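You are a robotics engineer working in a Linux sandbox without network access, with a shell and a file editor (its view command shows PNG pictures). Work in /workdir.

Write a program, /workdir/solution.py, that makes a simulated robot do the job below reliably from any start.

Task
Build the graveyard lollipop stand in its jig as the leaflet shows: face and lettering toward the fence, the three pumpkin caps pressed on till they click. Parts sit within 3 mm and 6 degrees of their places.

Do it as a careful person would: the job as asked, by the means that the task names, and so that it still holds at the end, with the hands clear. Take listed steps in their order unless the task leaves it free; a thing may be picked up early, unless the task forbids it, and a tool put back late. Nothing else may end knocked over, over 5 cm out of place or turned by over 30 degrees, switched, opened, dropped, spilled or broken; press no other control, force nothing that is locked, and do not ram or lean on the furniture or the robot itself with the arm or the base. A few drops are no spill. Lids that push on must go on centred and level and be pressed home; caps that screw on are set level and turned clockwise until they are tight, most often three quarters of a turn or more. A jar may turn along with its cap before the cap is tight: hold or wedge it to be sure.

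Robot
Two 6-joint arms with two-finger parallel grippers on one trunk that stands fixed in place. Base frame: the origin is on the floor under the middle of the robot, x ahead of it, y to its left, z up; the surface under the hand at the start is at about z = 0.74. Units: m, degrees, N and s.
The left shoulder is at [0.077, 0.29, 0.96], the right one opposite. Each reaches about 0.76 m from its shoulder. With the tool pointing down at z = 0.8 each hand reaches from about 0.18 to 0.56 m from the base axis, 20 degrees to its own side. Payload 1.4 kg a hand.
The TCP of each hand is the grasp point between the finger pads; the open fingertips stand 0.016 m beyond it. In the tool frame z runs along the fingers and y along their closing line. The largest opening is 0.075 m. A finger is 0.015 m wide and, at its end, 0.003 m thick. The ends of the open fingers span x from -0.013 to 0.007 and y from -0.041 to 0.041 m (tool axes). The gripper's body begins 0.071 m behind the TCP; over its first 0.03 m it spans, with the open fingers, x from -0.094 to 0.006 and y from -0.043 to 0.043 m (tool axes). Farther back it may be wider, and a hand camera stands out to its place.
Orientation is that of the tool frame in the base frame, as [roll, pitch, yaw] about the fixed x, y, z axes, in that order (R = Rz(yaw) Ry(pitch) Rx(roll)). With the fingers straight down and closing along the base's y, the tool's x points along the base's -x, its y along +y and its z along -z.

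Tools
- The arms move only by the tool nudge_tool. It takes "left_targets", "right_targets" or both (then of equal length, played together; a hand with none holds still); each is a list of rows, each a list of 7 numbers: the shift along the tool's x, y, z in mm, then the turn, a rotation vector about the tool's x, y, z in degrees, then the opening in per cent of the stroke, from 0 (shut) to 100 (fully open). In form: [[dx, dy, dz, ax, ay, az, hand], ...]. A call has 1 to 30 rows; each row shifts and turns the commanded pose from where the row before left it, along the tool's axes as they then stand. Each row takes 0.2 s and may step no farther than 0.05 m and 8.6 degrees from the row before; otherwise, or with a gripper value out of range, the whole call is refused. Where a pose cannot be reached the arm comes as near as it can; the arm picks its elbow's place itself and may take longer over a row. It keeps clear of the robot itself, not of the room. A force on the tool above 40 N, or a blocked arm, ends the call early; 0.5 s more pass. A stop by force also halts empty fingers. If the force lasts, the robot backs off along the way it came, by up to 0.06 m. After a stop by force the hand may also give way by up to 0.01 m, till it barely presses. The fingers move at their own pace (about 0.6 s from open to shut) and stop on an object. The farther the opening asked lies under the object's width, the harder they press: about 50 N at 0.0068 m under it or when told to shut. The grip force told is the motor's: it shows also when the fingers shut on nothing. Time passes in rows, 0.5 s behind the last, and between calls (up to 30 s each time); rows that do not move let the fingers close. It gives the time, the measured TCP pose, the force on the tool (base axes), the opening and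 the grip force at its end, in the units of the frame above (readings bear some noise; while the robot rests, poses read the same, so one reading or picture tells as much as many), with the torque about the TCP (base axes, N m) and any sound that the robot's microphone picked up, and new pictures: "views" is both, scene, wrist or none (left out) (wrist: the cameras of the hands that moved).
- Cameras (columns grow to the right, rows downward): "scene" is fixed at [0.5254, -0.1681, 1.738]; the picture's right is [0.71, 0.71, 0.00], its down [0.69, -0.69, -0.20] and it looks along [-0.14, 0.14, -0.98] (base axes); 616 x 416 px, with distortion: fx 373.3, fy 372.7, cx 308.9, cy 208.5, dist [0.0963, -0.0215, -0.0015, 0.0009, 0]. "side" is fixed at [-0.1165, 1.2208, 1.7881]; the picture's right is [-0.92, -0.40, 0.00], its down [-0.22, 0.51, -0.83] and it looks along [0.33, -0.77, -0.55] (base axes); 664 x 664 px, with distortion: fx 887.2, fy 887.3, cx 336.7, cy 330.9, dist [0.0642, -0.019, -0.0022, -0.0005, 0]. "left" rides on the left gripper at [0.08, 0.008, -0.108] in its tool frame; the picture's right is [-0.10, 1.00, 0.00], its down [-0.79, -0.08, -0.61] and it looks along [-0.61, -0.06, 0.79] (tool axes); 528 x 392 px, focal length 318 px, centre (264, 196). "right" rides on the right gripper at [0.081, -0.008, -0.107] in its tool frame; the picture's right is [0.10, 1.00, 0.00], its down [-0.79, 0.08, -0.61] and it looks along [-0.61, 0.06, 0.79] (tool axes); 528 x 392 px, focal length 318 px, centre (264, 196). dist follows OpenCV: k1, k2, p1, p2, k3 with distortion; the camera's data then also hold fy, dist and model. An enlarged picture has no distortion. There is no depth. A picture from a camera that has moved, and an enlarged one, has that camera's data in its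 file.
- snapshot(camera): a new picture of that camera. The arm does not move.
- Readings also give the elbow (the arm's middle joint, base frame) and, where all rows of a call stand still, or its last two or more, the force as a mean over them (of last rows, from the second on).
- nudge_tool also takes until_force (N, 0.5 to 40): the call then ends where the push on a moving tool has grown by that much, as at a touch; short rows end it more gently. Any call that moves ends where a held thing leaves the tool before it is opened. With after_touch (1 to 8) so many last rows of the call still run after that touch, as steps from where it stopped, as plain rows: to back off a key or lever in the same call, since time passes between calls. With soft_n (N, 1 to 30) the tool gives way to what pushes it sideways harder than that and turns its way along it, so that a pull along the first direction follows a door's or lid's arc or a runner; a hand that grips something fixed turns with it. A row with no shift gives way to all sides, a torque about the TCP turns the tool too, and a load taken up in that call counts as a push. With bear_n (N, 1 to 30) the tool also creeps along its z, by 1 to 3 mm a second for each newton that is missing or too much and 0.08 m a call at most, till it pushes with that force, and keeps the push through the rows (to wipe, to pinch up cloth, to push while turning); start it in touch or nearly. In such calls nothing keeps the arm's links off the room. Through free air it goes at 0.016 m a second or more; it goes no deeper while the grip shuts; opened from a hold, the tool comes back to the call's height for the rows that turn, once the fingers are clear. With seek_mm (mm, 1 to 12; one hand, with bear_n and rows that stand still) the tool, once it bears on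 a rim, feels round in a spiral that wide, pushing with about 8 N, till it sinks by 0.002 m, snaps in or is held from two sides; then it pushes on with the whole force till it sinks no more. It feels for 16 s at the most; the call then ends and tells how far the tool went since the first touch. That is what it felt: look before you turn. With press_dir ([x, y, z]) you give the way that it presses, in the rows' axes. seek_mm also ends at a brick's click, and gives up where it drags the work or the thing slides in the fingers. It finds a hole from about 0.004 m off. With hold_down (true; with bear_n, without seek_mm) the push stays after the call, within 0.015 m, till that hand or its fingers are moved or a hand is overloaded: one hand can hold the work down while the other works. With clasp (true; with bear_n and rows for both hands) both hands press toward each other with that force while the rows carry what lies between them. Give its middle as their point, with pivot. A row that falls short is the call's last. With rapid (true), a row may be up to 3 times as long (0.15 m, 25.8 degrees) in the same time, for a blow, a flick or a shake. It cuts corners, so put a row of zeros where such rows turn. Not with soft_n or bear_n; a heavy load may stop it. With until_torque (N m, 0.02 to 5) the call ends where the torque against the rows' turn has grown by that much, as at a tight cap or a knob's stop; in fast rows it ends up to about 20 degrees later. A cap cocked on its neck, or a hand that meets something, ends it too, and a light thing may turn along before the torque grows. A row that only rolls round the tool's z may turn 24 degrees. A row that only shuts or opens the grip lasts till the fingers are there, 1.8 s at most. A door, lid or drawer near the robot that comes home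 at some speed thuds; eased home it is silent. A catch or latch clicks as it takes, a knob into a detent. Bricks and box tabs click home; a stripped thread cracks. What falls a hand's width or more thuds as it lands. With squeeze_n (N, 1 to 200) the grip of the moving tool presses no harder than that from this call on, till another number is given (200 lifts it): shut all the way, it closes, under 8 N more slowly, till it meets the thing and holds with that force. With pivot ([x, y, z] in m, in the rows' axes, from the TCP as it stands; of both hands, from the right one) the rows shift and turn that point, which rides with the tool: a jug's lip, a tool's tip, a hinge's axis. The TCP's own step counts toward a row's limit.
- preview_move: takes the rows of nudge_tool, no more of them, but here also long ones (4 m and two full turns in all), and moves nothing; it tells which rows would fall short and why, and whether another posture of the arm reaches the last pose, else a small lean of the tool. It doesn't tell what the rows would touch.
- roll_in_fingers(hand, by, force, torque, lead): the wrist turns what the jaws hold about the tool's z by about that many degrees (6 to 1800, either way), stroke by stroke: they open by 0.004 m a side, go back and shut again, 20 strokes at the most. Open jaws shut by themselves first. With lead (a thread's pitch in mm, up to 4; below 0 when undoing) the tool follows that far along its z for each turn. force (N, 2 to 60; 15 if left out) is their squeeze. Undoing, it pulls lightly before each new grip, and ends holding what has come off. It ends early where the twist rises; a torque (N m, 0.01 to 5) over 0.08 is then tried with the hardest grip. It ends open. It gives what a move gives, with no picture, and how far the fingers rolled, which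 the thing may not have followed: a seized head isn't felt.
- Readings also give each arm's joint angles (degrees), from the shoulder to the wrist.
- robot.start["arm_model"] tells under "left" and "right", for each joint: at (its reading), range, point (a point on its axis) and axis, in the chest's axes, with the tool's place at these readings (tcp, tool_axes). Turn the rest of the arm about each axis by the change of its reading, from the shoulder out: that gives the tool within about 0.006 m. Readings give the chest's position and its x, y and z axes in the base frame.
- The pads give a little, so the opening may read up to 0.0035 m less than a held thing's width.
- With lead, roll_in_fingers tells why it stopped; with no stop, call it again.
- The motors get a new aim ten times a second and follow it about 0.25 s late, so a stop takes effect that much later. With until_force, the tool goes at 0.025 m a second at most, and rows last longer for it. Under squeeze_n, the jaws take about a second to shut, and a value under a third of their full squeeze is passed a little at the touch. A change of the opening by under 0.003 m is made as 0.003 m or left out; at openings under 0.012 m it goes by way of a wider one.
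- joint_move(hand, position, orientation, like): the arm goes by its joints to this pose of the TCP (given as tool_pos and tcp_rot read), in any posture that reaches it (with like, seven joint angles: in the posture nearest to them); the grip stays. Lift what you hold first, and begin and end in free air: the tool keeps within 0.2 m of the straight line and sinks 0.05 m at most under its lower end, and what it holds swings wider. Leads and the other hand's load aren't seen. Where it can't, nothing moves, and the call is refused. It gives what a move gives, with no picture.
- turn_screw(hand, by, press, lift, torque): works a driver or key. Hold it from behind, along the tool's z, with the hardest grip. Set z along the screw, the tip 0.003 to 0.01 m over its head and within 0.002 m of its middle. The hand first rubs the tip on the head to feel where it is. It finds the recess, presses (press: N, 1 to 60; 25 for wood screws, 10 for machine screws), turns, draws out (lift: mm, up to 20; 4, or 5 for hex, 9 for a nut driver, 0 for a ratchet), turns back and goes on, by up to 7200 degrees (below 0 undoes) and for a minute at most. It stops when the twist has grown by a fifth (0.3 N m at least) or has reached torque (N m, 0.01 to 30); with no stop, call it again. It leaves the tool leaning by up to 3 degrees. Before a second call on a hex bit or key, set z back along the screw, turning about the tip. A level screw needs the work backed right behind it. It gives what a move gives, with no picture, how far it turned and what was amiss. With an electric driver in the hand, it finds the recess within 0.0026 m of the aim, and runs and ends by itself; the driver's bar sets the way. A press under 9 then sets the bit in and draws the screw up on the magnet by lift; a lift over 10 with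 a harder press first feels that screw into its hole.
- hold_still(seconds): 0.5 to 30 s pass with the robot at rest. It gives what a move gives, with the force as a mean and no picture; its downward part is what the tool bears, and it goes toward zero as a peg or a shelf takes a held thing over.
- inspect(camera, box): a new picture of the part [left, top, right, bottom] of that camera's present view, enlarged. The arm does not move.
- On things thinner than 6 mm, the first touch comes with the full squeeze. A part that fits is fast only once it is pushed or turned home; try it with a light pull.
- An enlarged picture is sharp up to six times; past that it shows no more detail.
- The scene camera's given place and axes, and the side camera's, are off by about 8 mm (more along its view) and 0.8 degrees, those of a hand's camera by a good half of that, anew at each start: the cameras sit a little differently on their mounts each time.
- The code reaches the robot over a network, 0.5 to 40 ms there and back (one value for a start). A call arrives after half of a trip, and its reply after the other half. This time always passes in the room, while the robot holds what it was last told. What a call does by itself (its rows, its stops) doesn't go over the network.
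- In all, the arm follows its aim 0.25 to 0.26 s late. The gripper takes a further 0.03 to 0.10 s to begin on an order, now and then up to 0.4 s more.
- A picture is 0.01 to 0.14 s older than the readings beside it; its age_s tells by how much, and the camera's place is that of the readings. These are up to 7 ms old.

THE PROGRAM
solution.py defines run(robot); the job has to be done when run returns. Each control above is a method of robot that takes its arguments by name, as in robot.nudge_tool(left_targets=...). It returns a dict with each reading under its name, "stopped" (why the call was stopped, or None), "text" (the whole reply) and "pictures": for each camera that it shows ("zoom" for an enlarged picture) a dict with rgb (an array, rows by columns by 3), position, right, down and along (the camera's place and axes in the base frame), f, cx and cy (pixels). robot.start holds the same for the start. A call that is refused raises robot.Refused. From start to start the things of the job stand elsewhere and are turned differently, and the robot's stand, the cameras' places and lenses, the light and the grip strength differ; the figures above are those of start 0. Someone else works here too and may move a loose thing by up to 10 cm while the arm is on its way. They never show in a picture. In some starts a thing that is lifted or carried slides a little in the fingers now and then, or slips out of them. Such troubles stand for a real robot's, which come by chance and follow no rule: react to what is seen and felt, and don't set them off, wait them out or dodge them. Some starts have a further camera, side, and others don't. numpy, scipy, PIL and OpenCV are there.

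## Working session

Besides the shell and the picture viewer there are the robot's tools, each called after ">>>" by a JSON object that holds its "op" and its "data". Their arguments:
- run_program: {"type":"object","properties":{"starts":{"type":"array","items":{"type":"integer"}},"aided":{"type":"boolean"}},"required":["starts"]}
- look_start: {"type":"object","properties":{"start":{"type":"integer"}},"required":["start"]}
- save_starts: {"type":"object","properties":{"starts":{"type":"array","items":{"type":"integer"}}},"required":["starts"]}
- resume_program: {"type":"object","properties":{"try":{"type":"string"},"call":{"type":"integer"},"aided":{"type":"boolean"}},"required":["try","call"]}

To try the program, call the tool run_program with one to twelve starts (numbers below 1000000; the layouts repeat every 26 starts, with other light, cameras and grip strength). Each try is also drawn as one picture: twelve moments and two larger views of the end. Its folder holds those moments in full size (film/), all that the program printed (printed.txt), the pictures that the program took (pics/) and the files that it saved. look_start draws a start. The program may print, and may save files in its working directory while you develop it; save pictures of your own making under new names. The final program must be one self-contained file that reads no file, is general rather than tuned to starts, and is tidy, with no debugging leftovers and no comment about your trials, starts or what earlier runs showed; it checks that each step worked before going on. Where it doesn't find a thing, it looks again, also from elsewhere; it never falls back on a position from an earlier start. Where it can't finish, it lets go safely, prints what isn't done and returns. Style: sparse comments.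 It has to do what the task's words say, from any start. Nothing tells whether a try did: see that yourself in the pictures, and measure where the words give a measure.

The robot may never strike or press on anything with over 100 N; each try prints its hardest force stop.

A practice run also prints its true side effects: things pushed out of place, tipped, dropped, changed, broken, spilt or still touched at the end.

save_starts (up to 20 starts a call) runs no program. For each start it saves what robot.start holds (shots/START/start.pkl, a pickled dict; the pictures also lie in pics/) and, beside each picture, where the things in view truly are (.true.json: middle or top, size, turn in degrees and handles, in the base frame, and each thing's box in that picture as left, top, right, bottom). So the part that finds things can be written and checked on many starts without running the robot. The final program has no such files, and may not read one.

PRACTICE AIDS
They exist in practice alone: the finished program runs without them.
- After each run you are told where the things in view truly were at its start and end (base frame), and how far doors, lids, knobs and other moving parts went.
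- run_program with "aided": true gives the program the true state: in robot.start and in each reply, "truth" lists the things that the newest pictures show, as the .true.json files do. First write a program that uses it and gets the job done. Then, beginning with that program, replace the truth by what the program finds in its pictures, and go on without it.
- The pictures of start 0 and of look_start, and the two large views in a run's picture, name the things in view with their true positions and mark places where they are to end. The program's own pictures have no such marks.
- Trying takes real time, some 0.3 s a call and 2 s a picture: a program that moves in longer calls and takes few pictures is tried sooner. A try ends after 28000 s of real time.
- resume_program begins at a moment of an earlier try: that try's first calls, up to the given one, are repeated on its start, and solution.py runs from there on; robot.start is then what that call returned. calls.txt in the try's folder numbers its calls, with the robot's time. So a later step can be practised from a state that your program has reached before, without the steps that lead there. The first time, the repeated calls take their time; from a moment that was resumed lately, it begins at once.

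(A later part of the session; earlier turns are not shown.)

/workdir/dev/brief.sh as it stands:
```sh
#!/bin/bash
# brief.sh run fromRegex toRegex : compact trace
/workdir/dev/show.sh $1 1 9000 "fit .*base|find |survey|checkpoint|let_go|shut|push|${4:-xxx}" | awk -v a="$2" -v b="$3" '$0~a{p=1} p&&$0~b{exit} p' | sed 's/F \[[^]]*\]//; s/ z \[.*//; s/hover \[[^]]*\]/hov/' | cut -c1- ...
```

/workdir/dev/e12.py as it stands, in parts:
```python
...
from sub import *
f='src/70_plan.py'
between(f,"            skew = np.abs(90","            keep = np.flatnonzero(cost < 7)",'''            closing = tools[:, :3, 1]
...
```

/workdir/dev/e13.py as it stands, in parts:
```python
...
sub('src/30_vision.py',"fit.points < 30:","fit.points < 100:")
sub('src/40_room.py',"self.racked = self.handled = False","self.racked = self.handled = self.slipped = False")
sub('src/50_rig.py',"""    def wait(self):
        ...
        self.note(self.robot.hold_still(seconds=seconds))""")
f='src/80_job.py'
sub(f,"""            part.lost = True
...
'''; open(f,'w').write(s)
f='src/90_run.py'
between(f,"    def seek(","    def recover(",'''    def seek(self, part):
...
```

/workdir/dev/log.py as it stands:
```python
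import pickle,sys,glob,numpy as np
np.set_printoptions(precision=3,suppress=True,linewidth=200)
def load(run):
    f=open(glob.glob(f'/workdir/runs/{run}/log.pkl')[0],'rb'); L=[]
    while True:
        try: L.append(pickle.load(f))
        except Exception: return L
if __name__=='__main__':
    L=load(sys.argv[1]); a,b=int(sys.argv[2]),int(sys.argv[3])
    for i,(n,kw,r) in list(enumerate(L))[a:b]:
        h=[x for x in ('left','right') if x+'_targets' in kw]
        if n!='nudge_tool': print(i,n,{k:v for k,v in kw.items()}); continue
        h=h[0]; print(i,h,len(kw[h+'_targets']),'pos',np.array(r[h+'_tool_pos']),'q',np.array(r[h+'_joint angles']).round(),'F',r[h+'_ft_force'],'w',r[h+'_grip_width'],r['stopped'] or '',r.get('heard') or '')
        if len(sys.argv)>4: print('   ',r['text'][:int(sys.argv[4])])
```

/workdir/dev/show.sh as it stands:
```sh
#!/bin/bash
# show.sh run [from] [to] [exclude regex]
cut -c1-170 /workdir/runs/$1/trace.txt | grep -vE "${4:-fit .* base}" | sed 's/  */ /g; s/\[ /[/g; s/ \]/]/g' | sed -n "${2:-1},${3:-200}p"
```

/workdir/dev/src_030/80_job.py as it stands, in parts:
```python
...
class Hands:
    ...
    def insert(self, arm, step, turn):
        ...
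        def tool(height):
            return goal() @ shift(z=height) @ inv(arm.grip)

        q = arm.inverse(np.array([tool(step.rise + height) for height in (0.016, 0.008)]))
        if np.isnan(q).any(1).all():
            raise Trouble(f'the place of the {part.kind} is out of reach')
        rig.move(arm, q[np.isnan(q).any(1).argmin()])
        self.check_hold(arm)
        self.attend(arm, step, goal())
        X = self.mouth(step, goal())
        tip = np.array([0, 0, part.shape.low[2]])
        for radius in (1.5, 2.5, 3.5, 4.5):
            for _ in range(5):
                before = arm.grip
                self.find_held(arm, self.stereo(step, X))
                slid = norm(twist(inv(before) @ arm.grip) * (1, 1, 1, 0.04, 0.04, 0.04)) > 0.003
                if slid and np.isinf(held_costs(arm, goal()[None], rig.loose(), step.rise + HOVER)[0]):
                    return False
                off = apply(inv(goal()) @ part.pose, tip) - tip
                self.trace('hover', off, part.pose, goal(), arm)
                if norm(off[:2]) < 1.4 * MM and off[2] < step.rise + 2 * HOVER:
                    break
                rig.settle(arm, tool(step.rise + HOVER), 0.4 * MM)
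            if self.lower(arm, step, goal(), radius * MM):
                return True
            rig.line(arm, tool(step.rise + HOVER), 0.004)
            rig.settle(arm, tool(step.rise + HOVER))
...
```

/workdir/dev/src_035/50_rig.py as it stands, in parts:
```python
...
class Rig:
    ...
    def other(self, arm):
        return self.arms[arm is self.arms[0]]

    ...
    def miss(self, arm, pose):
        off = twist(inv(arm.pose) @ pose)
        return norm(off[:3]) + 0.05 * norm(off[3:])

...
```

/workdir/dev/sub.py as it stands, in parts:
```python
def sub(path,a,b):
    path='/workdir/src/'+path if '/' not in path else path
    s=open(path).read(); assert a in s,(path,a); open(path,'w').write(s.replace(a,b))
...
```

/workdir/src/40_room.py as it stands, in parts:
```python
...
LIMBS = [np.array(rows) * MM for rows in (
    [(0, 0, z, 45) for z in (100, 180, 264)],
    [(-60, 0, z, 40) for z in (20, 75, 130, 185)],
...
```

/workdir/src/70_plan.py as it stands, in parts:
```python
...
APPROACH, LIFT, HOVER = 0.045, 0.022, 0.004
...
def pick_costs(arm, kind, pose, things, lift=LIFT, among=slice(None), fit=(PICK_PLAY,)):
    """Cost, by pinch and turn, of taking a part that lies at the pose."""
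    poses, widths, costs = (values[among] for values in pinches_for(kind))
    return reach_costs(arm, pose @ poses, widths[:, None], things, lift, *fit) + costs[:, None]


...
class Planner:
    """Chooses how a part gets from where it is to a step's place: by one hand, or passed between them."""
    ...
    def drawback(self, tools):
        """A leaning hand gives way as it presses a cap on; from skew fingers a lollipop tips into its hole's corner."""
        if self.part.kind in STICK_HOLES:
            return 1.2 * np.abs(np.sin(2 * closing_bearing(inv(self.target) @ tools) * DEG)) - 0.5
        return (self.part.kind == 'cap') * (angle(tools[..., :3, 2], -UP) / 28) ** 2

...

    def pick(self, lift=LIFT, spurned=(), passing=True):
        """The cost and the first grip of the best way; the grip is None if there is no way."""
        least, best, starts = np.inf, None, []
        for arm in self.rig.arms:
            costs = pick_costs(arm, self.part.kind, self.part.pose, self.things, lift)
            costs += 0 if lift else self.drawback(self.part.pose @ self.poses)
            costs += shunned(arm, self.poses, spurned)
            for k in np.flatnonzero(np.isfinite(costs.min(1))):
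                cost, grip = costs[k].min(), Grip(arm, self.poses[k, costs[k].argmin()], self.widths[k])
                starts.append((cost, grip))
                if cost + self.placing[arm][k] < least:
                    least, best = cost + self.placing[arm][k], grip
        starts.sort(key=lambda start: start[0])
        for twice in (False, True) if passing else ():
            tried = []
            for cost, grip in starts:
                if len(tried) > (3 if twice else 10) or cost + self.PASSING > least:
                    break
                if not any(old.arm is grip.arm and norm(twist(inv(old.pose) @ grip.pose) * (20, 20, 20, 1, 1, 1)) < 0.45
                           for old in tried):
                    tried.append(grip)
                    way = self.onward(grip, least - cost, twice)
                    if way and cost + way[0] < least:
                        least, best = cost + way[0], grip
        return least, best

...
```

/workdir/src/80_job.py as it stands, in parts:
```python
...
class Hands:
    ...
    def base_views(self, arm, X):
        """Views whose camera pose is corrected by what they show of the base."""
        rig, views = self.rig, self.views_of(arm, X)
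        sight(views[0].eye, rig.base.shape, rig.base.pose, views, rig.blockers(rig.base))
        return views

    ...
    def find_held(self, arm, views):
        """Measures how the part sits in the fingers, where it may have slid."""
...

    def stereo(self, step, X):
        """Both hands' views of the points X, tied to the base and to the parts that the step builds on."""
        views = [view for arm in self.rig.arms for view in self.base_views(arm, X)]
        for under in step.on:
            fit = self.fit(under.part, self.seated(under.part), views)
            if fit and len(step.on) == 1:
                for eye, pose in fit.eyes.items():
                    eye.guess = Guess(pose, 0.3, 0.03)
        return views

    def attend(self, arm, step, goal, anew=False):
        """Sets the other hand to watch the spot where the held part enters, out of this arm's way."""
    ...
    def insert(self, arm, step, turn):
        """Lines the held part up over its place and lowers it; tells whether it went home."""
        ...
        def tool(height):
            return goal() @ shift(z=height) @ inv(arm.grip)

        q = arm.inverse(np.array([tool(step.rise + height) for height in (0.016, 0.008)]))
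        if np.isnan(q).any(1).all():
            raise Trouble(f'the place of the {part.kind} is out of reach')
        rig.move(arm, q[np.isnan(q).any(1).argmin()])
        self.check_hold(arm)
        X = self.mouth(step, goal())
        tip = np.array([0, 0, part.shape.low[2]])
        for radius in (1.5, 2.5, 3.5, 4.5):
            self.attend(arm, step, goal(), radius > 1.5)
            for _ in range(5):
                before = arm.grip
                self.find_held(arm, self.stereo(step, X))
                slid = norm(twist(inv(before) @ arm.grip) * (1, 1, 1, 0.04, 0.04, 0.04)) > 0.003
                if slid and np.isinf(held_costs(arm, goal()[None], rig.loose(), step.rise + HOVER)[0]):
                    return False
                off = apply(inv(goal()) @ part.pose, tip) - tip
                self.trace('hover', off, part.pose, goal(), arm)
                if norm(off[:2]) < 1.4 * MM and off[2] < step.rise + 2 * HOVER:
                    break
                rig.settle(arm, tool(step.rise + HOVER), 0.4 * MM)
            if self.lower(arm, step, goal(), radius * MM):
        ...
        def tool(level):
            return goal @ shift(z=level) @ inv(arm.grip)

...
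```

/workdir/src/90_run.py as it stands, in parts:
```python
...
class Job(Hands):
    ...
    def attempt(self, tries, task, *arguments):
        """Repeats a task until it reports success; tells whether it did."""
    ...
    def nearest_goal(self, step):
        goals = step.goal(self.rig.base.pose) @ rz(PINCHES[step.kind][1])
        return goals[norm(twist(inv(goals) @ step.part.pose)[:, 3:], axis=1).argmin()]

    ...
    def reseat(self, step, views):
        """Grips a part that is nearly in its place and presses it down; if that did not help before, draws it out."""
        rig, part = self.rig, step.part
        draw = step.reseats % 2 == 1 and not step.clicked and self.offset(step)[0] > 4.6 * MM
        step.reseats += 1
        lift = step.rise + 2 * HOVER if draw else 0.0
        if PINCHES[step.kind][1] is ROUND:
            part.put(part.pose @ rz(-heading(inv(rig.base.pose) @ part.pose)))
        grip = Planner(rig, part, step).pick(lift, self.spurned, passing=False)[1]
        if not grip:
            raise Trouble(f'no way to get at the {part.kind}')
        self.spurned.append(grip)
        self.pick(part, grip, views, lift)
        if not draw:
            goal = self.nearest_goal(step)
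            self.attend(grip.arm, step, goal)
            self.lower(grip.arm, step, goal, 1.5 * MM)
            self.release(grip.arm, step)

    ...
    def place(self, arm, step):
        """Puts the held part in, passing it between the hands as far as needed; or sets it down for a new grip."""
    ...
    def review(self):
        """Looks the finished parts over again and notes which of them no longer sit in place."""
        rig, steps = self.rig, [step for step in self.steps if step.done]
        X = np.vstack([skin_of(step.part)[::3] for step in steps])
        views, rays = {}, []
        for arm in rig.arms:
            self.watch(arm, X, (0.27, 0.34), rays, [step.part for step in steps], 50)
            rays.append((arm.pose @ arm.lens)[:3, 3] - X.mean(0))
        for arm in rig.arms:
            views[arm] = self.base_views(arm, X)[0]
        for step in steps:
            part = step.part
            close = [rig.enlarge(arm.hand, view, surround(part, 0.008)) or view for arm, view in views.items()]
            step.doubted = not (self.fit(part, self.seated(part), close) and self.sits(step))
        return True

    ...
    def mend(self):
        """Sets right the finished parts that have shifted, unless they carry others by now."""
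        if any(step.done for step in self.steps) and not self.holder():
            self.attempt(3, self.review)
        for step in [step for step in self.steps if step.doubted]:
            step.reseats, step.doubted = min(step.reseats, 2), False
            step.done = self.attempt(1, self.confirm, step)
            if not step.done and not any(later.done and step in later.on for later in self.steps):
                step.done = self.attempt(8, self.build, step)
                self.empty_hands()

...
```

```bash
cd /workdir && for s in 31 38; do grep -n -B14 -A22 "place of the purple is out" runs/036_start$s/trace.txt | grep -v "fit .*base" | cut -c1-130; echo ======; done
```

```text
862-  [3067] confirm 
863-  [3067] examine purple [45. 79. 70.] tilt 5
864-      fit 534 purple sup 0.94/0.93 n 714 z [ 0.   0.1  0.   0.1 -0.1  0. ] sd 1.52
865-    result 3.9 [ 1.  -0.   0.7] lean -3.9 3.3 yaw -0
866-  [3094] survey lost: []
867-  [3094] examine purple [45. 79. 70.] tilt 5
868-      fit 536 purple sup 0.97/0.97 n 598 z [ 0.1  0.1  0.1 -0.   0.  -0. ] sd 1.43
869-    result 4.1 [1.  0.4 0.8] lean -3.8 3.3 yaw -0
870-  [3108] reseat 
871-  [3108] pick left purple w26 play 14 tilt 53 at [ 0. -4. 87.]
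872-      fit 537 purple sup 0.79/0.79 n 155 z [ 0.2 -0.1  0.3 -0.  -0.8  0. ] sd 3.29
873-      fit 538 purple sup 0.94/0.79 n 734 z [ 0.2  0.2 -0.2  0.1  0.6 -0.1] sd 1.21
874-      fit 539 purple sup 0.90/0.90 n 35 z [-0.4  0.  -0.3 -0.   0.4 -0. ] sd 2.35
875-    shut [-0.2 -0.   0.5] [-0.2  0.3  0.4  0.  -0.2  0.2] F [0.2 0.1 0. ] w 24.1 
876:the place of the purple is out of reach
877-  [3129] recover 
878-  [3130] insert left tilt 50 at [-0. -4. 87.]
879-      fit 542 purple sup 0.94/0.92 n 921 z [ 0.1 -0.2  0.1  0.  -0.1 -0. ] sd 1.25
880-    hover [ 0.2  0.4 35.4] [ 0.2  0.4 35.4 -0.2 -0.2  0.1] F [-0.9 -0.8  0.3] w 24.1 
883-      fit 545 purple sup 0.96/0.94 n 945 z [ 0.3 -0.1  0.1 -0.  -0.  -0. ] sd 1.20
884-    hover [ 0.5 -0.4 23.8] [ 0.5 -0.4 23.8 -0.3 -0.3  0.1] F [-0.6  0.2 -0.3] w 24.1 
885-    lower 14.8 [-1.1 -1.5 19.7 -0.3  0.3  0.2] F [ 1.5 -0.4  1.3] w 24.1 
886-    lower 10.7 [-2.6 -4.5 19.4 -1.   0.6  0.2] F [-0.4  1.3  1.2] w 24.1 
887-    circle 19.4 [ 0.3  0.8 17.3  0.3  0.2  0.2] F [-0.3  0.  -0.2] w 24.1 
888-    lower 8.3 [ 0.3  0.3  9.6 -0.   0.3  0.3] F [-0.1  1.1 -1.2] w 24.1 
889-    lower 0.6 [ 0.3  0.3  2.9 -0.   0.1  0.2] F [-0.1  0.2 -0.2] w 24.1 
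890-    lower -5.0 [ 0.5 -0.7 -0.6 -0.2  0.1  0.2] F [-0.5  0.   1.1] w 24.1 
891-    push 4 [598.2  37.7 838. ] F [1.6 0.5 4.5] w 24.1 
892-      fit 548 purple sup 0.93/0.92 n 686 z [-0.4 -0.1 -0.1 -0.   0.  -0. ] sd 0.49
893-    plumb [ 0.1 -0.1 -0.6] [ 0.3 -0.5  0.4 -0.3  0.1 90.8] F [0.3 0.4 0.4] w 24.1 
894-  [3183] let_go left w 27.8 F [0.  0.1 0.1]
897-      fit 551 purple sup 0.93/0.90 n 840 z [ 0.2  0.   0.1 -1.1  0.1 -0.1] sd 0.44
898-    result 2.9 [ 0.3 -0.6  0.4] lean -3.5 0.4 yaw 90
======
196-    plumb [0.1 0.1 0.7] [  0.7  -0.4   1.7  -0.2  -0.4 -29.8] F [-1.5  0.   0.4] w 24.9 
197-  [686] let_go left w 28.0 F [ 1.8  0.2 -0.2]
198-      fit 127 purple sup 0.95/0.93 n 854 z [-0.1  0.2 -0.5 -0.4 -1.6  0.1] sd 0.46
199-    result 3.8 [ 0.7 -0.5  0.3] lean -3.7 3.6 yaw -30
200-  [709] survey lost: []
201-  [709] examine purple [45. 79. 70.] tilt 5
202-      fit 129 purple sup 0.94/0.91 n 720 z [ 0.1  0.1  0.2 -0.  -0.  -0.1] sd 1.57
203-    result 3.7 [ 1.2 -0.4  0.7] lean -3.7 3.7 yaw -30
204-  [724] reseat 
205-  [724] pick left purple w26 play 14 tilt 54 at [ 0. -4. 87.]
206-      fit 130 purple sup 0.94/0.94 n 184 z [-0.2  0.2  0.1 -0.1 -0.  -0. ] sd 3.35
207-      fit 131 purple sup 0.94/0.90 n 906 z [ 0.  -0.1 -0.   0.1  0.  -0. ] sd 1.27
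208-      fit 132 purple sup 0.95/0.95 n 139 z [ 0.2  0.  -0.2  0.   0.1  0. ] sd 2.35
209-    shut [2.1 0.  0.3] [ 0.4  0.3 -0.8  0.   0.2  0.2] F [-1.1  0.5 -0.6] w 24.4 
210:the place of the purple is out of reach
211-  [749] recover 
212-  [750] insert left tilt 50 at [ 0. -3. 85.]
214-      fit 135 purple sup 0.95/0.94 n 1052 z [-0.4 -0.2 -0.   0.1  0.  -0. ] sd 1.23
215-    hover [-0.3  0.7 37.8] [-0.3  0.7 37.8  0.2  0.2  0.1] F [-0.8  0.2 -1.1] w 24.9 
216-      fit 138 purple sup 0.96/0.95 n 1126 z [ 0.4 -0.4 -0.2  0.1 -0.   0. ] sd 0.42
217-    hover [-1.1  0.1 24.2] [-1.1  0.1 24.2 -0.1  0.2 -0.2] F [-1.6  0.2  0.4] w 24.9 
218-    lower 15.2 [-2.3 -3.2 19.9 -0.9  0.5  0. ] F [-0.9  0.   0.9] w 24.9 
219-    lower 10.9 [-2.5 -5.6 19.7 -1.3  0.4  0.1] F [-1.4  0.8  1.1] w 24.9 
220-    circle 19.7 [-0.   1.5 17.2  0.3 -0.  -0.1] F [-0.9  0.4  0.2] w 24.9 
221-    lower 8.2 [-0.1  0.5  8.5 -0.  -0.1 -0.2] F [-0.2  0.6  0. ] w 24.6 
222-    lower -0.5 [-0.5  0.2  0.4 -0.1 -0.2 -0.1] F [ 0.6 -0.7  0.6] w 24.6 
223-    push 4 [595.1  38.7 835.6] F [-0.3  0.   4.1] w 24.6 
224-      fit 141 purple sup 0.95/0.93 n 871 z [-0.5  0.3  0.2  0.  -0.1  0.1] sd 0.33
225-    plumb [-0.2 -1.  -0.7] [ 0.5 -0.5  0.3 -0.1 -0.6 89.9] F [-1.   0.7 -0.4] w 24.6 
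226-      fit 144 purple sup 0.95/0.93 n 875 z [ 0.1 -0.1  0.   0.1  0.1  0. ] sd 0.33
227-    plumb [ 0.2 -0.1 -0.7] [ 0.3 -0.3  0.3 -0.2  0.1 89.7] F [-1.1  0.2  0.2] w 24.6 
228-  [809] let_go left w 29.1 F [-0.9 -0.3  0.2]
229-      fit 147 purple sup 0.96/0.94 n 947 z [ 1.   0.5 -0.1 -1.2 -0.4  0. ] sd 0.28
230-    result 3.0 [ 0.6 -0.2  0.4] lean -3.8 -0.9 yaw 90
231- STEP 4 red
232-  checkpoint 4 call 818
--
881-  [2773] confirm 
882-  [2773] examine purple [45. 71. 70.] tilt 4
883-      fit 525 purple sup 0.90/0.87 n 799 z [-0.1  0.   0.2  0.3  0.2 -0.1] sd 2.74
884-    result 3.7 [-0.9  2.   0.9] lean -3.0 -2.9 yaw 89
885-  [2799] survey lost: []
886-  [2799] examine purple [44. 71. 71.] tilt 4
887-      fit 527 purple sup 0.94/0.92 n 614 z [ 0.   0.1  0.1 -0.2 -0.2  0. ] sd 1.59
888-    result 3.2 [0.5 1.  1.2] lean -3.9 -2.0 yaw 89
889-  [2813] reseat 
890-  [2813] pick left purple w26 play 14 tilt 48 at [ 0. -4. 87.]
891-      fit 528 purple sup 0.90/0.90 n 228 z [ 0.2 -0.1  0.1  0.   0.1 -0. ] sd 3.19
892-      fit 529 purple sup 0.93/0.90 n 839 z [ 0.   0.   0.  -0.1 -0.1  0.1] sd 1.26
893-      fit 530 purple sup 0.81/0.81 n 199 z [-0.   0.   0.3  0.   0.1 -0. ] sd 2.31
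894-    shut [-0.1 -0.   0.9] [-0.3  0.4  0.5 -0.2 -0.   0.2] F [ 1.  -1.2  0.2] w 24.9 
895:the place of the purple is out of reach
896-  [2840] recover 
897-  [2841] insert left tilt 50 at [-0. -5. 86.]
899-      fit 533 purple sup 0.97/0.96 n 1008 z [ 0.4 -0.4  0.8  0.  -0.1 -0. ] sd 1.26
900-    hover [ 0.3  0.6 30.9] [ 0.3  0.6 30.9 -0.  -0.2 -0.2] F [ 1.  -0.8 -1.4] w 24.9 
902-      fit 536 purple sup 0.97/0.95 n 1011 z [ 0.  -0.   0.2  0.   0.  -0. ] sd 1.29
903-    hover [ 0.5  0.  23.5] [ 0.5  0.  23.5 -0.1  0.   0.1] F [ 1.2 -0.6  0.2] w 24.9 
904-    lower 14.5 [-0.1  0.4 16.6 -0.  -0.   0.4] F [-0.2  1.1  0.4] w 24.9 
905-    lower 7.6 [-0.9 -0.2 10.3 -0.1 -0.   0.4] F [-2.2  1.1  0.7] w 24.9 
906-    lower 1.3 [-0.1  0.1  2.9  0.1 -0.1  0.3] F [-0.4  0.4  0.1] w 24.9 
907-    lower -5.0 [-0.5 -0.8 -0.1 -0.1 -0.1  0.4] F [-1.3  0.   1.2] w 24.9 
908-    push 4 [597.1  39.2 838.5] F [0.6 0.3 3. ] w 24.9 
909-      fit 539 purple sup 0.90/0.88 n 809 z [-0.3  0.5  0.1 -0.1 -0.  -0. ] sd 0.57
910-    plumb [ 0.1 -1.1 -0.2] [-0.1 -0.6  0.8  0.4 -0.2 91.2] F [-0.5 -0.4 -0.3] w 24.9 
911-      fit 542 purple sup 0.92/0.91 n 832 z [ 0.1  0.   0.2 -0.1  0.  -0. ] sd 0.53
912-    plumb [ 0.4 -0.6  1.7] [ 0.4 -0.2  2.7  0.2 -0.2 91.8] F [-0.1  0.6 -0.3] w 24.9 
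913-      fit 545 purple sup 0.91/0.90 n 833 z [ 0.1 -0.2 -0.1 -0.  -0.  -0.1] sd 0.54
914-    plumb [-0.1 -0.6  1.7] [-0.1 -0.5  2.7  0.  -0.1 92.4] F [-0.1  0.7 -0.3] w 24.9 
915-      fit 548 purple sup 0.93/0.92 n 857 z [ 0.1 -0.2 -0.1  0.   0.   0. ] sd 0.54
916-    plumb [-0.2 -0.4  1.3] [-0.3 -0.4  2.3  0.   0.1 92.5] F [-1.1  0.1 -0.6] w 24.9 
917-  [2912] let_go left w 28.8 F [ 0.6  0.8 -0.7]
======
```

```bash
cd /workdir && awk '/STEP 2 /{p=1} /STEP 3 /{exit} p' runs/036_start31/trace.txt | grep -v "fit .*base" | grep -E "insert|hover|lower|circle|push|does not|recover|present|hand_over|pick|result" | sed 's/F \[[^]]*\]//; s/hover \[\([^]]*\)\] \[[^]]*\]/hover [\1]/; s/ w 2.*//' | cut -c1-70 | awk '{printf "%s |", $0} /insert|does not/{print ""}' | sed 's/  */ /g' | cut -c1-2600
```

```text
 result 267.3 [-211.9 -16.3 -4.2] lean -56.3 8.6 yaw 164 | [494] pick right yellow w26 play 14 tilt 13 at [ 0. 0. 90.] | [518] insert right tilt 70 at [-0. 0. 90.] |
 hover [-0.4 -2.1 33.1] | hover [ 0.1 0.6 23.6] | lower 14.6 [ 2.9 2.8 22. 0.8 -0.7 -0.1] | circle 22.0 [ 0.9 0.4 22.3 0.2 -0.1 0. ] | lower 13.3 [ 3.3 3. 21.8 0.7 -0.6 -0.2] | circle 21.8 [ 0.6 0.7 22.3 0.1 -0.1 -0.1] | hover [-3.2 -0.8 21.8] | hover [ 0.1 0.5 26. ] | lower 17.0 [ 0.8 1.1 20.8 0.3 -0.3 -0.1] | lower 11.8 [ 3.6 3.4 20.6 0.9 -1. -0.3] | circle 20.6 [ 0.4 -0. 20.7 0.1 0.1 -0.2] | lower 11.7 [ 2.8 2.2 20.5 0.7 -0.5 -0.5] | circle 20.5 [-0.2 0.3 20.9 0.1 0.1 -0.2] | hover [ 3.1 -0.2 24.2] | hover [ 0.6 0.5 25.8] | lower 16.8 [ 2.2 1.8 21.4 0.6 -0.5 0.1] | lower 12.4 [ 3.3 3.2 21.6 1. -0.8 -0. ] | circle 21.6 [-0. -0.5 21.7 -0. -0.2 0.3] | lower 12.7 [ 2.8 2.3 21.4 0.9 -1. -0. ] | circle 21.4 [-0.1 -0.2 21.5 0. -0.1 0.2] | hover [-3.3 -0.2 22.1] | hover [-0.7 -0.4 22.2] | lower 13.2 [ 2.6 2.1 20.2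 0.5 -0.5 -0.1] | lower 11.2 [ 4.1 3.6 20.4 1. -1. -0.1] | circle 20.4 [ 0.1 0. 20.9 -0.1 0. 0.2] | lower 11.9 [ 3. 2.5 20.2 0.7 -0.5 -0. ] | circle 20.2 [ 0.4 0.7 20.5 0. -0. 0.1] |the yellow does not go in |
 [674] recover | [675] insert right tilt 71 at [ 1. 1. 93.] |
 hover [ 2.9 -0.1 39.2] | hover [-0.2 1.5 22.9] | hover [-0.1 -0.2 23.6] | lower 14.6 [ 2.4 2.4 21.2 0.7 -0.8 -0.2] | lower 12.2 [ 3.2 3.1 21. 0.9 -1. -0.2] | circle 21.0 [-0. -0.1 21.2 0. -0.2 -0.2] | lower 12.2 [ 3.3 3.2 21.2 0.7 -0.9 -0.3] | circle 21.2 [-0.3 -0.7 21.2 -0.3 0. -0.1] | hover [-2.4 -2. 24.8] | hover [-0.3 0.4 25.8] | lower 16.8 [ 2. 1.3 22.1 0.3 -0.7 0.2] | lower 13.1 [ 3.6 3.1 22. 0.9 -1.1 -0.1] | circle 22.0 [ 1.2 1.3 22.3 0.4 -0.4 0. ] | lower 13.3 [ 3.6 2.6 21.8 0.9 -1.1 -0.2] | circle 21.8 [ 1.2 0.4 22.2 0.2 -0.6 0.2] | hover [ 1.8 1.1 22.5] | hover [-1.4 0.2 22.7] | lower 13.7 [ 1.8 2.3 21.7 0.7 -0.5 -0.1] | circle 21.7 [ 0. -0.2 21.9 -0.1 0. -0.2] | lower 12.9 [ 2.7 1.5 21.4 0.4 -0.4 -0.3] | circle 21.4 [ 0.7 0.2 21.9 0.1 -0.1 -0.1] | hover [-2.3 -1.2 22.3] | hover [-0.8 0.2 23.7] | lower 14.7 [ 1.4 0.1 20.5 0.2 -0.5 -0.1] | lower 11.5 [ 3.7 2.2 20.3 0.8 -1. -0.5] | circle 20.3 [ 0.5 -0.7 20.8 -0.1 -0.2 0.1] | lower 11.8 [ 3.6 1.4 20.3 0.6 -1. -0.2] | circle 20.3 [ 0.3 -1.6 20.8 -0.1 -0. -0.1] |the yellow does not go in |
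 [841] recover | [842] insert right tilt 73 at [ 1. 1. 93.] |
 hover [ 0.4 -0.6 35.8] | hover [ 1.2 0.9 25.3] | hover [ 0.2 0.1 25.3] | lower 16.3 [ 1.9 1.4 21.4 0.2 -0.6 -0.2] | lower 12.4 [ 2.9 2.4 21.1 0.8 -0.9 -0.3] | circle 21.1 [ 0.8 1.1 21.6 0.2 -0.2 0.1] | lower 12.6 [ 4.3 3.6 21.1 1.1 -1. -0.2] | circle 21.1 [ 0.6 0.6 21.4 0. 0. 0. ] | hover [-2.3 -0.3 23.5] | hover [-0.2 -0.5 24. ] | lower 15.0 [ 1.8 2.4 21.1 0.5 -0.5 0.1] | lower 12.1 [ 3.8 3.3 20.8 0.8 -1. -0.2] | circle 20.8 [ 0.7 1. 21.2 0.1 -0.3 0.1] | lower 12.2 [ 2.4 3.3 20.8 0.8 -0.7 -0.2] | circle 20.8 [-0.1 0.2 21. -0. 0.1 0.1] | hover [ 3.5 0.3 24. ] | hover [ 0.3 -0.5 24. ] | lower 15.0 [ 2.7 1.6 21. 0.4 -0.6 0.3] | lower 12.0 [ 3. 2.6 20.8 0.7 -0.8 0.2] | circle 20.8 [ 0.3 -0.2 21.1 0.1 -0.2 0.1] | lower 12.1 [ 3.5 2.6 21.2 0.9 -1. 0.1] | circle 21.2 [-0.3 -0.6 21.2 0. 0. 0.1] | hover [-3.4 -1.8 23.1] | hover [-0.3 0.4 23.8] | lower 14.8 [ 1.5 1.6 20.1 0.4 -0.4 -0.1] | lower 11.1 [ 3.8 3.2 19.8 0.9 -0.9 -0.2] | circle 19.8 [ 0.1 0.5 19.9 0. 0.1 0. ] | lower 10.9 [ 3.3 2.7 19.9 0.7 -0.7 -0.1] | circle 19.9 [ 0.3 0.3 20.2 -0. 0.1 0.1] |the yellow does not go in |
 [1005] recover | [1006] insert right tilt 74 at [ 1. 1. 93.] |
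 hover [ 3.1 0.9 37.3] | hover [ 0.4 0.5 26.5] | lower 17.5 [ 1. 1.6 21.5 0.5 -0.4 0.1] | lower 12.5 [ 3.4 2.7 20.9 0.9 -1. -0.1] | circle 20.9 [-0.2 -0.1 21.6 0.1 -0.2 0.2] | lower 12.6 [ 2.6 2.4 21.1 0.9 -0.9 -0.2] | circle 21.1 [ 0.8 0.3 21.2 0.3 -0.4 0. ] | hover [-2.2 -0.7 24.4] | hover [ 0.3 1.1 25.5] | lower 16.5 [ 1. 1.4 21.3 0.3 -0.5 0. ] | lower 12.3 [ 3.1 2.6 21. 0.7 -1.2 -0.1] | circle 21.0 [ 0.3 -0.7 21.2 -0.1 -0.1 0.1] | lower 12.2 [ 2.6 1.9 21.2 0.7 -0.7 -0. ] | circle 21.2 [-0.1 0.1 21.3 0. 0. 0.1] | hover [ 1.4 1.4 22.4] | hover [ 1.3 0.2 25.8] | lower 16.8 [ 1.9 2.1 21.9 0.4 -0.5 0.2] | lower 12.9 [ 3.1 3. 21.4 0.8 -0.7 -0.2] | circle 21.4 [ 0.7 0.8 22. 0.1 -0. -0.1] | lower 13.0 [ 0.7 2.5 15. 0.2 -0.1 0.3] | lower 6.0 [ 1. 2.6 9. 0.3 -0.2 0.1] | lower -0.0 [ 0.8 2.3 2.3 0.3 -0.2 0.1] | lower -5.0 [ 1.8 3.2 1.8 0.4 -0.5 -0. ] | circle 1.8 [-0.2 2.1 1.8 0.2 -0. 0.5] | push 4 [589.6 77.5 841. ] | result 2.0 [-0.2 -0.1 0.7] lean -1.6 -0.9 yaw -2 |
```

```bash
cd /workdir && cat dev/aim.py | head -40; grep -c "circle" runs/03[2-6]*/trace.txt | tr '\n' ' '; echo; grep -h "does not go in" runs/03[2-6]*/trace.txt | sort | uniq -c
```

```text
# aim.py RUN from to : true commanded pose (integrated rows) against the reading
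import sys; sys.path.insert(0,'dev')
from log import load
import numpy as np
g={}; exec(open('src/10_geom.py').read(),g); globals().update(g)
np.set_printoptions(precision=1,suppress=True,linewidth=200)
L=load(sys.argv[1]); a,b=int(sys.argv[2]),int(sys.argv[3])
def rd(r,h): return frame(Rotation.from_euler('xyz',r[h+'_tcp_rot'],degrees=True).as_matrix(),r[h+'_tool_pos'])
cmd={h:rd(L[0][2],h) for h in SIDE}
for i,(n,kw,r) in enumerate(L[:b]):
    if n!='nudge_tool': continue
    h='left' if 'left_targets' in kw else 'right'
    for row in kw[h+'_targets']: cmd[h]=cmd[h]@motion(np.array(row[:6])*np.repeat([MM,DEG],3))
    if r['stopped']: cmd[h]=rd(r,h)
    if i>=a: print(i,h[0],len(kw[h+'_targets']),'pos',np.array(r[h+'_tool_pos'])*1000,'read-cmd',(rd(r,h)[:3,3]-cmd[h][:3,3])*1000,twist(inv(cmd[h])@rd(r,h))[3:]/DEG,'F',r[h+'_ft_force'],'w',r[h+'_grip_width'],(r['stopped'] or '')[:50],r.get('heard') or '')
runs/032_start11/trace.txt:4 runs/032_start13/trace.txt:8 runs/032_start14/trace.txt:7 runs/032_start27/trace.txt:10 runs/032_start28/trace.txt:8 runs/032_start3/trace.txt:12 runs/032_start30/trace.txt:11 runs/032_start33/trace.txt:11 runs/034_start10/trace.txt:1 runs/034_start12/trace.txt:0 runs/034_start14/trace.txt:1 runs/034_start15/trace.txt:0 runs/034_start3/trace.txt:0 runs/034_start5/trace.txt:0 runs/034_start6/trace.txt:2 runs/034_start9/trace.txt:4 runs/035_start0/trace.txt:24 runs/035_start12/trace.txt:40 runs/035_start13/trace.txt:3 runs/035_start3/trace.txt:1 runs/035_start5/trace.txt:40 runs/035_start8/trace.txt:40 runs/036_start26/trace.txt:3 runs/036_start31/trace.txt:43 runs/036_start32/trace.txt:12 runs/036_start35/trace.txt:1 runs/036_start36/trace.txt:0 runs/036_start38/trace.txt:10 
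     15 the forked does not go in
      3 the pointed does not go in
      3 the yellow does not go in
```

```bash
cd /workdir && cp -r src dev/src_036 && cat > /tmp/p1.py <<'EOF'
import sys; sys.path.insert(0,'dev')
from sub import sub
sub('src/40_room.py',"[(0, 0, z, 45) for z in (100, 180, 264)],","[(0, 0, 100, 45), (0, 0, 180, 45), (0, 0, 264, 65)],")
sub('src/80_job.py','''    def stereo(self, step, X):
        """Both hands' views of the points X, tied to the base and to the parts that the step builds on."""
        views = [view for arm in self.rig.arms for view in self.base_views(arm, X)]
''','''    def stereo(self, step, X, earlier=()):
        """Both hands' views of the points X, tied to the base and to the parts that the step builds on."""
        views = [*earlier, *(view for arm in self.rig.arms for view in self.base_views(arm, X))]
''')
sub('src/80_job.py','''        for radius in (1.5, 2.5, 3.5, 4.5):
            self.attend(arm, step, goal(), radius > 1.5)
            for _ in range(5):
                before = arm.grip
                self.find_held(arm, self.stereo(step, X))
''','''        self.attend(arm, step, goal())
        for missed, radius in enumerate((1.5, 2.5, 3.5, 4.5)):
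            for _ in range(5):
                before, earlier = arm.grip, []
                if missed:
                    earlier = self.base_views(rig.other(arm), X)
                    self.attend(arm, step, goal(), anew=True)
                if rig.miss(arm, tool(step.rise)) > 0.05:
                    return False
                self.find_held(arm, self.stereo(step, X, earlier))
''')
sub('src/70_plan.py','''    def pick(self, lift=LIFT, spurned=(), passing=True):
        """The cost and the first grip of the best way; the grip is None if there is no way."""
''','''    def pick(self, lift=LIFT, spurned=(), goal=None):
        """The cost and the first grip (or None) of the best way; with a goal, of one that gets there without a pass."""
''')
sub('src/70_plan.py','''            costs += 0 if lift else self.drawback(self.part.pose @ self.poses)
''','''            if goal is not None:
                costs = np.maximum(costs, pick_costs(arm, self.part.kind, goal, self.things, lift))
                costs += self.drawback(goal @ self.poses)
''')
sub('src/70_plan.py',"for twice in (False, True) if passing else ():","for twice in (False, True) if goal is None else ():")
sub('src/90_run.py','''        grip = Planner(rig, part, step).pick(lift, self.spurned, passing=False)[1]
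''','''        goal = self.nearest_goal(step)
        grip = Planner(rig, part, step).pick(lift, self.spurned, goal)[1]
''')
sub('src/90_run.py','''        if not draw:
            goal = self.nearest_goal(step)
''','''        if not draw:
''')
sub('src/90_run.py','''        """Looks the finished parts over again and notes which of them no longer sit in place."""
        rig, steps = self.rig, [step for step in self.steps if step.done]
''','''        """Looks over the finished parts that carry no others and notes which of them no longer sit in place."""
        done = [step for step in self.steps if step.done]
        rig, steps = self.rig, [step for step in done if not any(step in later.on for later in done)]
''')
sub('src/90_run.py','''        """Sets right the finished parts that have shifted, unless they carry others by now."""
''','''        """Sets right the finished parts that have shifted."""
''')
sub('src/90_run.py','''            step.done = self.attempt(1, self.confirm, step)
            if not step.done and not any(later.done and step in later.on for later in self.steps):
''','''            step.done = self.attempt(1, self.confirm, step)
            if not step.done:
''')
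EOF
python3 /tmp/p1.py && cat dev/trace.py | head -80
```

```text
import builtins as _b, pickle as _pk, time as _tm
_log=open('trace.txt','w'); _said=[0]
def print(*a,**k):
    _b.print(*a,file=_log,flush=True)
    t=str(a[0])
    if not t.startswith(' ') and (_said[0]<8 or t[:5] in ('calls','Trace','Not d','The s') or 'Error' in t): _said[0]+=1; _b.print(*a)
def mmdeg(M): return twist(M)*np.repeat([1000,57.3],3)
_Fit=Fit; _nfit=[0]; _quiet=[0]
def overlay(view,shape,pose,blockers):
    im=np.ascontiguousarray((255*(view.raw[:,:,::-1]/255)**0.7).astype(np.uint8))
    o=Outline(shape,pose,view,blockers,200)
    for uv,k in zip(o.uv,o.kind): cv2.circle(im,(int((uv[0]-.5)*16),int((uv[1]-.5)*16)),10,[(255,255,0),(255,0,255),(0,255,255)][k],-1,cv2.LINE_AA,4)
    return cv2.resize(im,(528,392))
class Fit(_Fit):
    def __init__(s,shape,guess,views,blockers=(),start=None):
        _Fit.__init__(s,shape,guess,views,blockers,start)
        if _quiet[0]: return
        _nfit[0]+=1
        kind=[k for k,v in SHAPES.items() if v is shape]+['?']
        if kind[0]!='base' or s.points and (s.support<0.7 or s.points<150):
            print(f'      fit {_nfit[0]} {kind[0]} sup {s.support:.2f}/{s.weakest:.2f} n {s.points} z {s.z.round(1)} sd {s.guess.spread(s.pose[:3,3])*1000:.2f}')
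            if s.support>0.45 and kind[0]!='base':
              with open('edges.pkl','ab') as f:
                for v in views:
                    pose=v.eye.pose@inv(s.eyes[v.eye])@s.pose; o=Outline(shape,pose,v,blockers,300)
                    if len(o) and v.f>600:
                        off,st=o.match(12); L=inv(pose)@v.eye.pose; ray=np.c_[(o.uv+off[:,None]*o.normal-v.centre)/v.f,np.ones(len(o))]@L[:3,:3].T
                        inn=sample(v.logs,(o.uv+(off-5*np.where(o.kind==MARK,-1,1))[:,None]*o.normal)[None])[0]
                        _pk.dump((kind[0],_nfit[0],o.X,o.kind,o.material,L[:3,3],unit(ray),st,inn,s.guess.spread(s.pose[:3,3])),f)
            I=[overlay(v,shape,v.eye.pose@inv(s.eyes[v.eye])@s.pose,blockers) for v in views[-6:]]
            I+=[I[0]*0]*(len(I)%2)
            cv2.imwrite(f'fit_{_nfit[0]:03d}_{kind[0]}.jpg',np.hstack([np.vstack(I[k:k+2]) for k in range(0,len(I),2)]),[cv2.IMWRITE_JPEG_QUALITY,80])
def _trace(self,tag,a,pose,goal,arm):
    if tag=='result': M=inv(goal)@pose; print(f'    result {a*1000:.1f}',(M[:3,3]*1000).round(1),f'lean {M[0,2]*57.3:.1f} {M[1,2]*57.3:.1f} yaw {heading(M):.0f}'); return
    print(f'    {tag}',np.round(np.array(a)*(1 if tag=='push' else 1000),1),mmdeg(inv(goal)@pose).round(1) if tag!='push' else (arm.pose[:3,3]*1000).round(1),'F',arm.force,'w',round(arm.width*1000,1),'CLICK' if self.rig.clicked else '')
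Hands.trace=_trace
Survey.trace=lambda s,p,f: print('    find',p.kind,f and (round(f.merit,2),(apply(inv(s.rig.base.pose)@f.pose,anchor(p.kind))*1000).round(),round(angle(f.pose[:3,2],UP))))
def _wrap(cls,name,show):
    f=getattr(cls,name)
    def g(self,*a,**k):
        print(f'  [{self.rig.robot.n}] {name}',show(self,*a,**k)); return f(self,*a,**k)
    setattr(cls,name,g)
def _desc(pose,g): return f"tilt {angle((pose@g)[:3,2],-UP):.0f} at {(apply(g,[0,0,0.007])*1000).round()}"
_wrap(Hands,'pick',lambda s,part,g,*a:f'{g.arm.hand} {part.kind} w{g.width*1000:.0f} play {g.play*1000:.0f} '+_desc(part.pose,g.pose))
_wrap(Hands,'hand_over',lambda s,g,p:f'to {g.arm.hand} w{g.width*1000:.0f} '+_desc(np.eye(4),g.pose)+f' gap {hands_gap(s.rig.other(g.arm).hold(),g)*1000:.1f}')
_wrap(Hands,'insert',lambda s,arm,st,t:f'{arm.hand} '+_desc(st.goal(s.rig.base.pose),inv(arm.grip)))
_wrap(Hands,'let_go',lambda s,arm,*o:f'{arm.hand} w {arm.width*1000:.1f} F {arm.force}')
_wrap(Hands,'examine',lambda s,p,*a:f'{p.kind} {(apply(inv(s.rig.base.pose)@p.pose,anchor(p.kind))*1000).round()} tilt {angle(p.pose[:3,2],UP):.0f}')
for _n in ('set_down','present'): _wrap(Hands,_n,lambda s,arm,p:arm.hand)
for _n in ('seek','reseat','review','recover','confirm'): _wrap(Job,_n,lambda s,*a:'')
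_upd=Survey.update
def _update(s,view,wanted):
    _quiet[0]=1; _upd(s,view,wanted); _quiet[0]=0
    im=np.ascontiguousarray(view.raw[:,:,::-1])
    for t in s.rig.loose():
        if t.kind in SHAPES:
            for uv in Outline(t.shape,t.pose,view,s.rig.blockers(t),60).uv: cv2.circle(im,(int(uv[0]),int(uv[1])),1,(255,255,0),-1)
    cv2.imwrite(f'survey_{s.rig.robot.n:04d}.jpg',im,[cv2.IMWRITE_JPEG_QUALITY,80])
    print(f'  [{s.rig.robot.n}] survey lost:',[t.kind for t in s.rig.things if t.lost])
Survey.update=_update
def _begin(s,step):
    k=s.steps.index(step); print(' STEP',k,step.kind); checkpoint(s,k)
Job.begin=_begin
_work=Job.work
def _w(s): checkpoint(s,'w'); _work(s)
Job.work=_w
```

```bash
cd /workdir && dev/brief.sh 036_start32 "STEP 12" "STEP 13" "lower|circle" | cut -c1-170 | head -70
```

```text
 STEP 12 rail
 [2303] review 
598:pe.94  result 0.5 [0.3 -0.2 -0.3] lean -0.0 -0.1 yaw -180
599:ye.96  result 2.9 [0.4 0.9 0.5] lean 1.1 -3.9 yaw -135
600:pu.97  result 3.8 [-0.4 -0.4 0.5] lean 3.5 3.4 yaw 60
601:re.90  result 3.0 [0.7 -0.1 0.5] lean -3.7 1.6 yaw 15
602:gh.84  result 0.4 [0.4 0.3 -0.2] lean -0.2 -0.1 yaw 0
603:ro.98  result 0.5 [0.4 0.3 -0.] lean -0.1 -0.1 yaw -0
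604:po.97  result 0.3 [0.3 0.1 0.1] lean -0.1 -0.2 yaw -0
605:cr.90  result 0.4 [0.4 0.2 -0.1] lean -0.0 0.0 yaw 0
606:po.88  result 0.8 [0.2 -0.6 -0.2] lean -0.3 -0.4 yaw -30
607:po.91  result 0.3 [0. 0.2 0.1] lean -0.1 -0.0 yaw 30
608:po.91  result 0.3 [0.2 0.2 0.2] lean -0.0 0.0 yaw 30
 [2336] confirm 
 [2336] examine yellow [52. 107. 70.] tilt 4
609:ye.98  result 2.1 [-0.7 2. 1.3] lean 1.2 -4.0 yaw -134
 [2360] examine yellow [51. 108. 71.] tilt 4
611:ye.96  result 2.6 [-1.1 1.6 1.8] lean 1.1 -3.9 yaw -134
 [2374] reseat 
 [2374] pick left yellow w26 play 14 tilt 24 at [2. -1. 86.]
612:ye.97 613:ye.96 616:ye.96  plumb [0. 0.6 -0.2] [0.4 0.3 0.8 -0.1 -0.2 -0.2]  w 25.9 
619:ye.96  result 0.7 [-0.1 0.4 0.4] lean 0.7 -0.4 yaw -0
 [2428] confirm 
 [2428] examine purple [55. 79. 70.] tilt 5
620:pu.98  result 3.8 [-1.4 -0.2 0.9] lean 3.9 3.6 yaw 60
 [2457] examine purple [55. 79. 71.] tilt 5
622:pu.97  result 4.6 [-0.5 0.4 1.1] lean 3.7 3.4 yaw 60
 [2469] reseat 
 [2469] pick left purple w26 play 14 tilt 52 at [1. -4. 87.]
623:pu.95 624:pu.97 625:pu.94 628:pu.89  plumb [-0.3 0.6 -0.9] [0.3 0.7 0.1 0.1 -0.4 0.2]  w 24.8 
631:pu.92  plumb [-0.7 0.6 -0.1] [-0.4 0.7 0.9 0. -0.2 0.5]  w 24.8 
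634:pu.95  plumb [0.3 0.1 2.7] [0.9 0.3 3.7 0.2 -0.4 0.6]  w 24.8 
637:pu.91  plumb [-0.4 0.9 -0.8] [-0.4 0.4 0.2 -0.3 -0. 0.8]  w 24.8 
640:pu.93  result 3.9 [0.7 0. 0.3] lean -3.6 3.3 yaw 1
 [2566] examine purple [45. 79. 70.] tilt 5
642:pu.97  result 4.7 [-0.7 -0.7 1.1] lean -3.6 3.6 yaw 0
 [2581] reseat 
 [2581] pick left purple w26 play 14 tilt 30 at [0. 0. 90.]
643:pu.98 644:pu.97  [2599] insert left tilt 25 at [-0. -1. 90.]
647:pu.97  hov [-0.2 0.8 32.6 0. 0.5 -0.2]  w 26.1 
650:pu.96  hov [-0.1 1.3 22.1 0.1 -0. 0.1]  w 26.1 
653:pu.96  plumb [0.5 -0.5 0.2] [0.8 -0.2 1.2 0.2 -0.2 14.8]  w 26.1 
656:pu.96  plumb [0.5 -0.3 -0.5] [0.8 -0.3 0.5 -0. -0.2 14.9]  w 26.1 
659:pu.98  result 3.0 [-0.1 -0. 0.4] lean 3.5 -0.3 yaw 15
 [2667] confirm 
 [2667] examine red [45. 38. 70.] tilt 4
660:re.97  result 3.0 [-0.5 -0.2 0.9] lean 0.2 3.5 yaw 14
 [2694] examine rail [-128. -0. -12.] tilt 0
662:ra.99 663:ra.99 664:ra.61 665:ra.99 666:ra.62  result 84.9 [-75.8 0.4 -38.5] lean 1.8 -0.1 yaw 180
 [2705] pick right rail w20 play 14 tilt 50 at [0. 0. 5.]
667:ra.99 668:ra.99  [2723] insert right tilt 50 at [-0. -0. 5.]
671:po.91 672:po.92 673:po.90 674:ra.95  hov [1. 2.5 30.4 0.5 0.9 -0.2]  w 19.3 
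677:po.98 678:po.00 679:po.98 680:ra.95  hov [0.7 0.2 24.3 0.2 -0.1 0.]  w 19.3 
683:po.97 684:po.98 685:po.98 686:ra.97  result 0.4 [0.1 -0.3 -0.1] lean -0.4 0.0 yaw -180
```

```bash
cd /workdir && cat dev/leans.py; python3 dev/leans.py 036; ls runs/036_start26 | grep -v "^fit_\|^survey_\|^state_"
```

```text
import sys,glob,re
for d in sorted(glob.glob(f'runs/{sys.argv[1]}*')):
    out={k:[] for k in ('yellow','purple','red')}; last=None; step=''; call=0
    for l in open(d+'/trace.txt'):
        m=re.match(r'\s+\[(\d+)\] (\w+)(.*)',l)
        if m:
            call=int(m[1])
            if m[2]=='pick':
                for k in out:
                    if k in m[3]: out[k].append('P')
        m=re.match(r'\s+fit \d+ (\w+)',l)
        if m and m[1]!='base': last=m[1]
        m=re.match(r'\s+result ([\d.]+) .* lean (\S+) (\S+)',l)
        if m and last in out and float(m[1])<9: out[last].append(f'{call}:({m[2]},{m[3]})')
    print(d)
    for k,v in out.items(): print('  ',k[0],' '.join(v))
runs/036_start26
   y P P 812:(-3.5,-0.0) 1131:(-3.6,-0.5) 1964:(-3.3,-0.2) 2497:(-3.5,-0.6)
   p P P 932:(0.1,-2.6) 1131:(0.4,-2.8) 1964:(0.5,-2.9) 2497:(0.3,-2.9)
   r P 1120:(-1.2,3.4) 1131:(-1.3,3.5) 1964:(-3.6,3.5) 2001:(-4.0,3.6) 2030:(-3.4,3.4) P 2083:(-0.8,0.7) 2497:(-0.8,0.7)
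runs/036_start31
   y P 1139:(-1.6,-0.9) 1730:(-3.6,3.4) 1753:(-3.8,3.5) 1780:(-3.5,3.3) P 1837:(-0.5,-3.5) 2938:(-2.0,-3.5) 2975:(-1.9,-4.2) 2999:(-1.9,-4.1) P 3058:(-0.9,3.6) 3714:(-3.5,3.7) 3757:(-3.4,3.3) 3781:(-3.3,3.3) P 3839:(-0.2,1.0)
   p P P 1321:(3.3,0.1) 1730:(3.3,2.6) 1846:(3.4,2.8) 1872:(3.8,2.9) P 1924:(-1.5,3.6) 2938:(-3.6,3.7) 3067:(-3.9,3.3) 3094:(-3.8,3.3) P 3183:(-3.5,0.4) 3714:(-3.6,0.5)
   r P P 1517:(-3.1,-3.4) 1538:(-3.8,-3.3) P 1611:(3.5,-3.8) 1636:(3.5,-3.7) P 1719:(3.5,-0.9) 1730:(3.4,-1.0) 2938:(3.5,-1.2) 3714:(3.4,-1.5)
runs/036_start32
   y P P 940:(0.2,-3.6) 1149:(0.6,-3.6) 2303:(1.1,-3.9) 2336:(1.2,-4.0) 2360:(1.1,-3.9) P 2419:(0.7,-0.4) 3101:(0.1,0.0)
   p P 1049:(1.4,3.5) 1149:(1.9,3.4) 2303:(3.5,3.4) 2428:(3.9,3.6) 2457:(3.7,3.4) P 2543:(-3.6,3.3) 2566:(-3.6,3.6) P 2658:(3.5,-0.3) 3101:(3.5,-0.0)
   r P 1140:(-3.7,0.9) 1149:(-3.5,0.8) 2303:(-3.7,1.6) 2667:(0.2,3.5) 3101:(0.8,3.4)
runs/036_start35
   y P P 729:(1.8,3.7) 751:(1.8,3.6) P 825:(-3.6,-0.3) 1105:(-3.7,-0.2) 1833:(-3.7,-0.0) 2497:(-3.7,-0.1)
   p P P 928:(-4.1,-0.4) 952:(-3.6,-0.7) 1105:(-3.8,-1.1) 1833:(-3.5,-2.0) 1870:(-3.5,-2.3) 1898:(-3.7,-2.4) P 1973:(1.0,-3.7) 2497:(1.2,-3.3)
   r P 1096:(0.4,3.6) 1105:(0.5,3.6) 1833:(0.6,3.7) 2497:(0.6,4.0) 2540:(0.5,3.9)
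runs/036_start36
   y 
   p 
   r 
runs/036_start38
   y P 535:(-3.7,0.6) 1036:(-4.1,3.1) 1057:(-3.5,3.7) 1078:(-3.8,3.6) P 1161:(1.2,1.1) 2198:(2.6,2.8) 2651:(3.5,3.7) 2693:(3.9,3.5) 2715:(3.6,3.3) P 2764:(0.3,0.2)
   p P 686:(-3.7,3.6) 709:(-3.7,3.7) P 809:(-3.8,-0.9) 1036:(-3.8,-1.0) 1170:(-3.7,-1.4) 2198:(-3.5,-1.5) 2651:(-3.9,-1.7) 2773:(-3.0,-2.9) 2799:(-3.9,-2.0) P 2912:(-1.9,-1.4)
   r P P P 1027:(-0.0,-0.9) 1036:(-0.1,-1.0) 2198:(-0.1,0.0) 2651:(0.1,0.2)
calls.txt
edges.pkl
film
film.png
log.pkl
pics
printed.txt
solution.py
trace.txt
```

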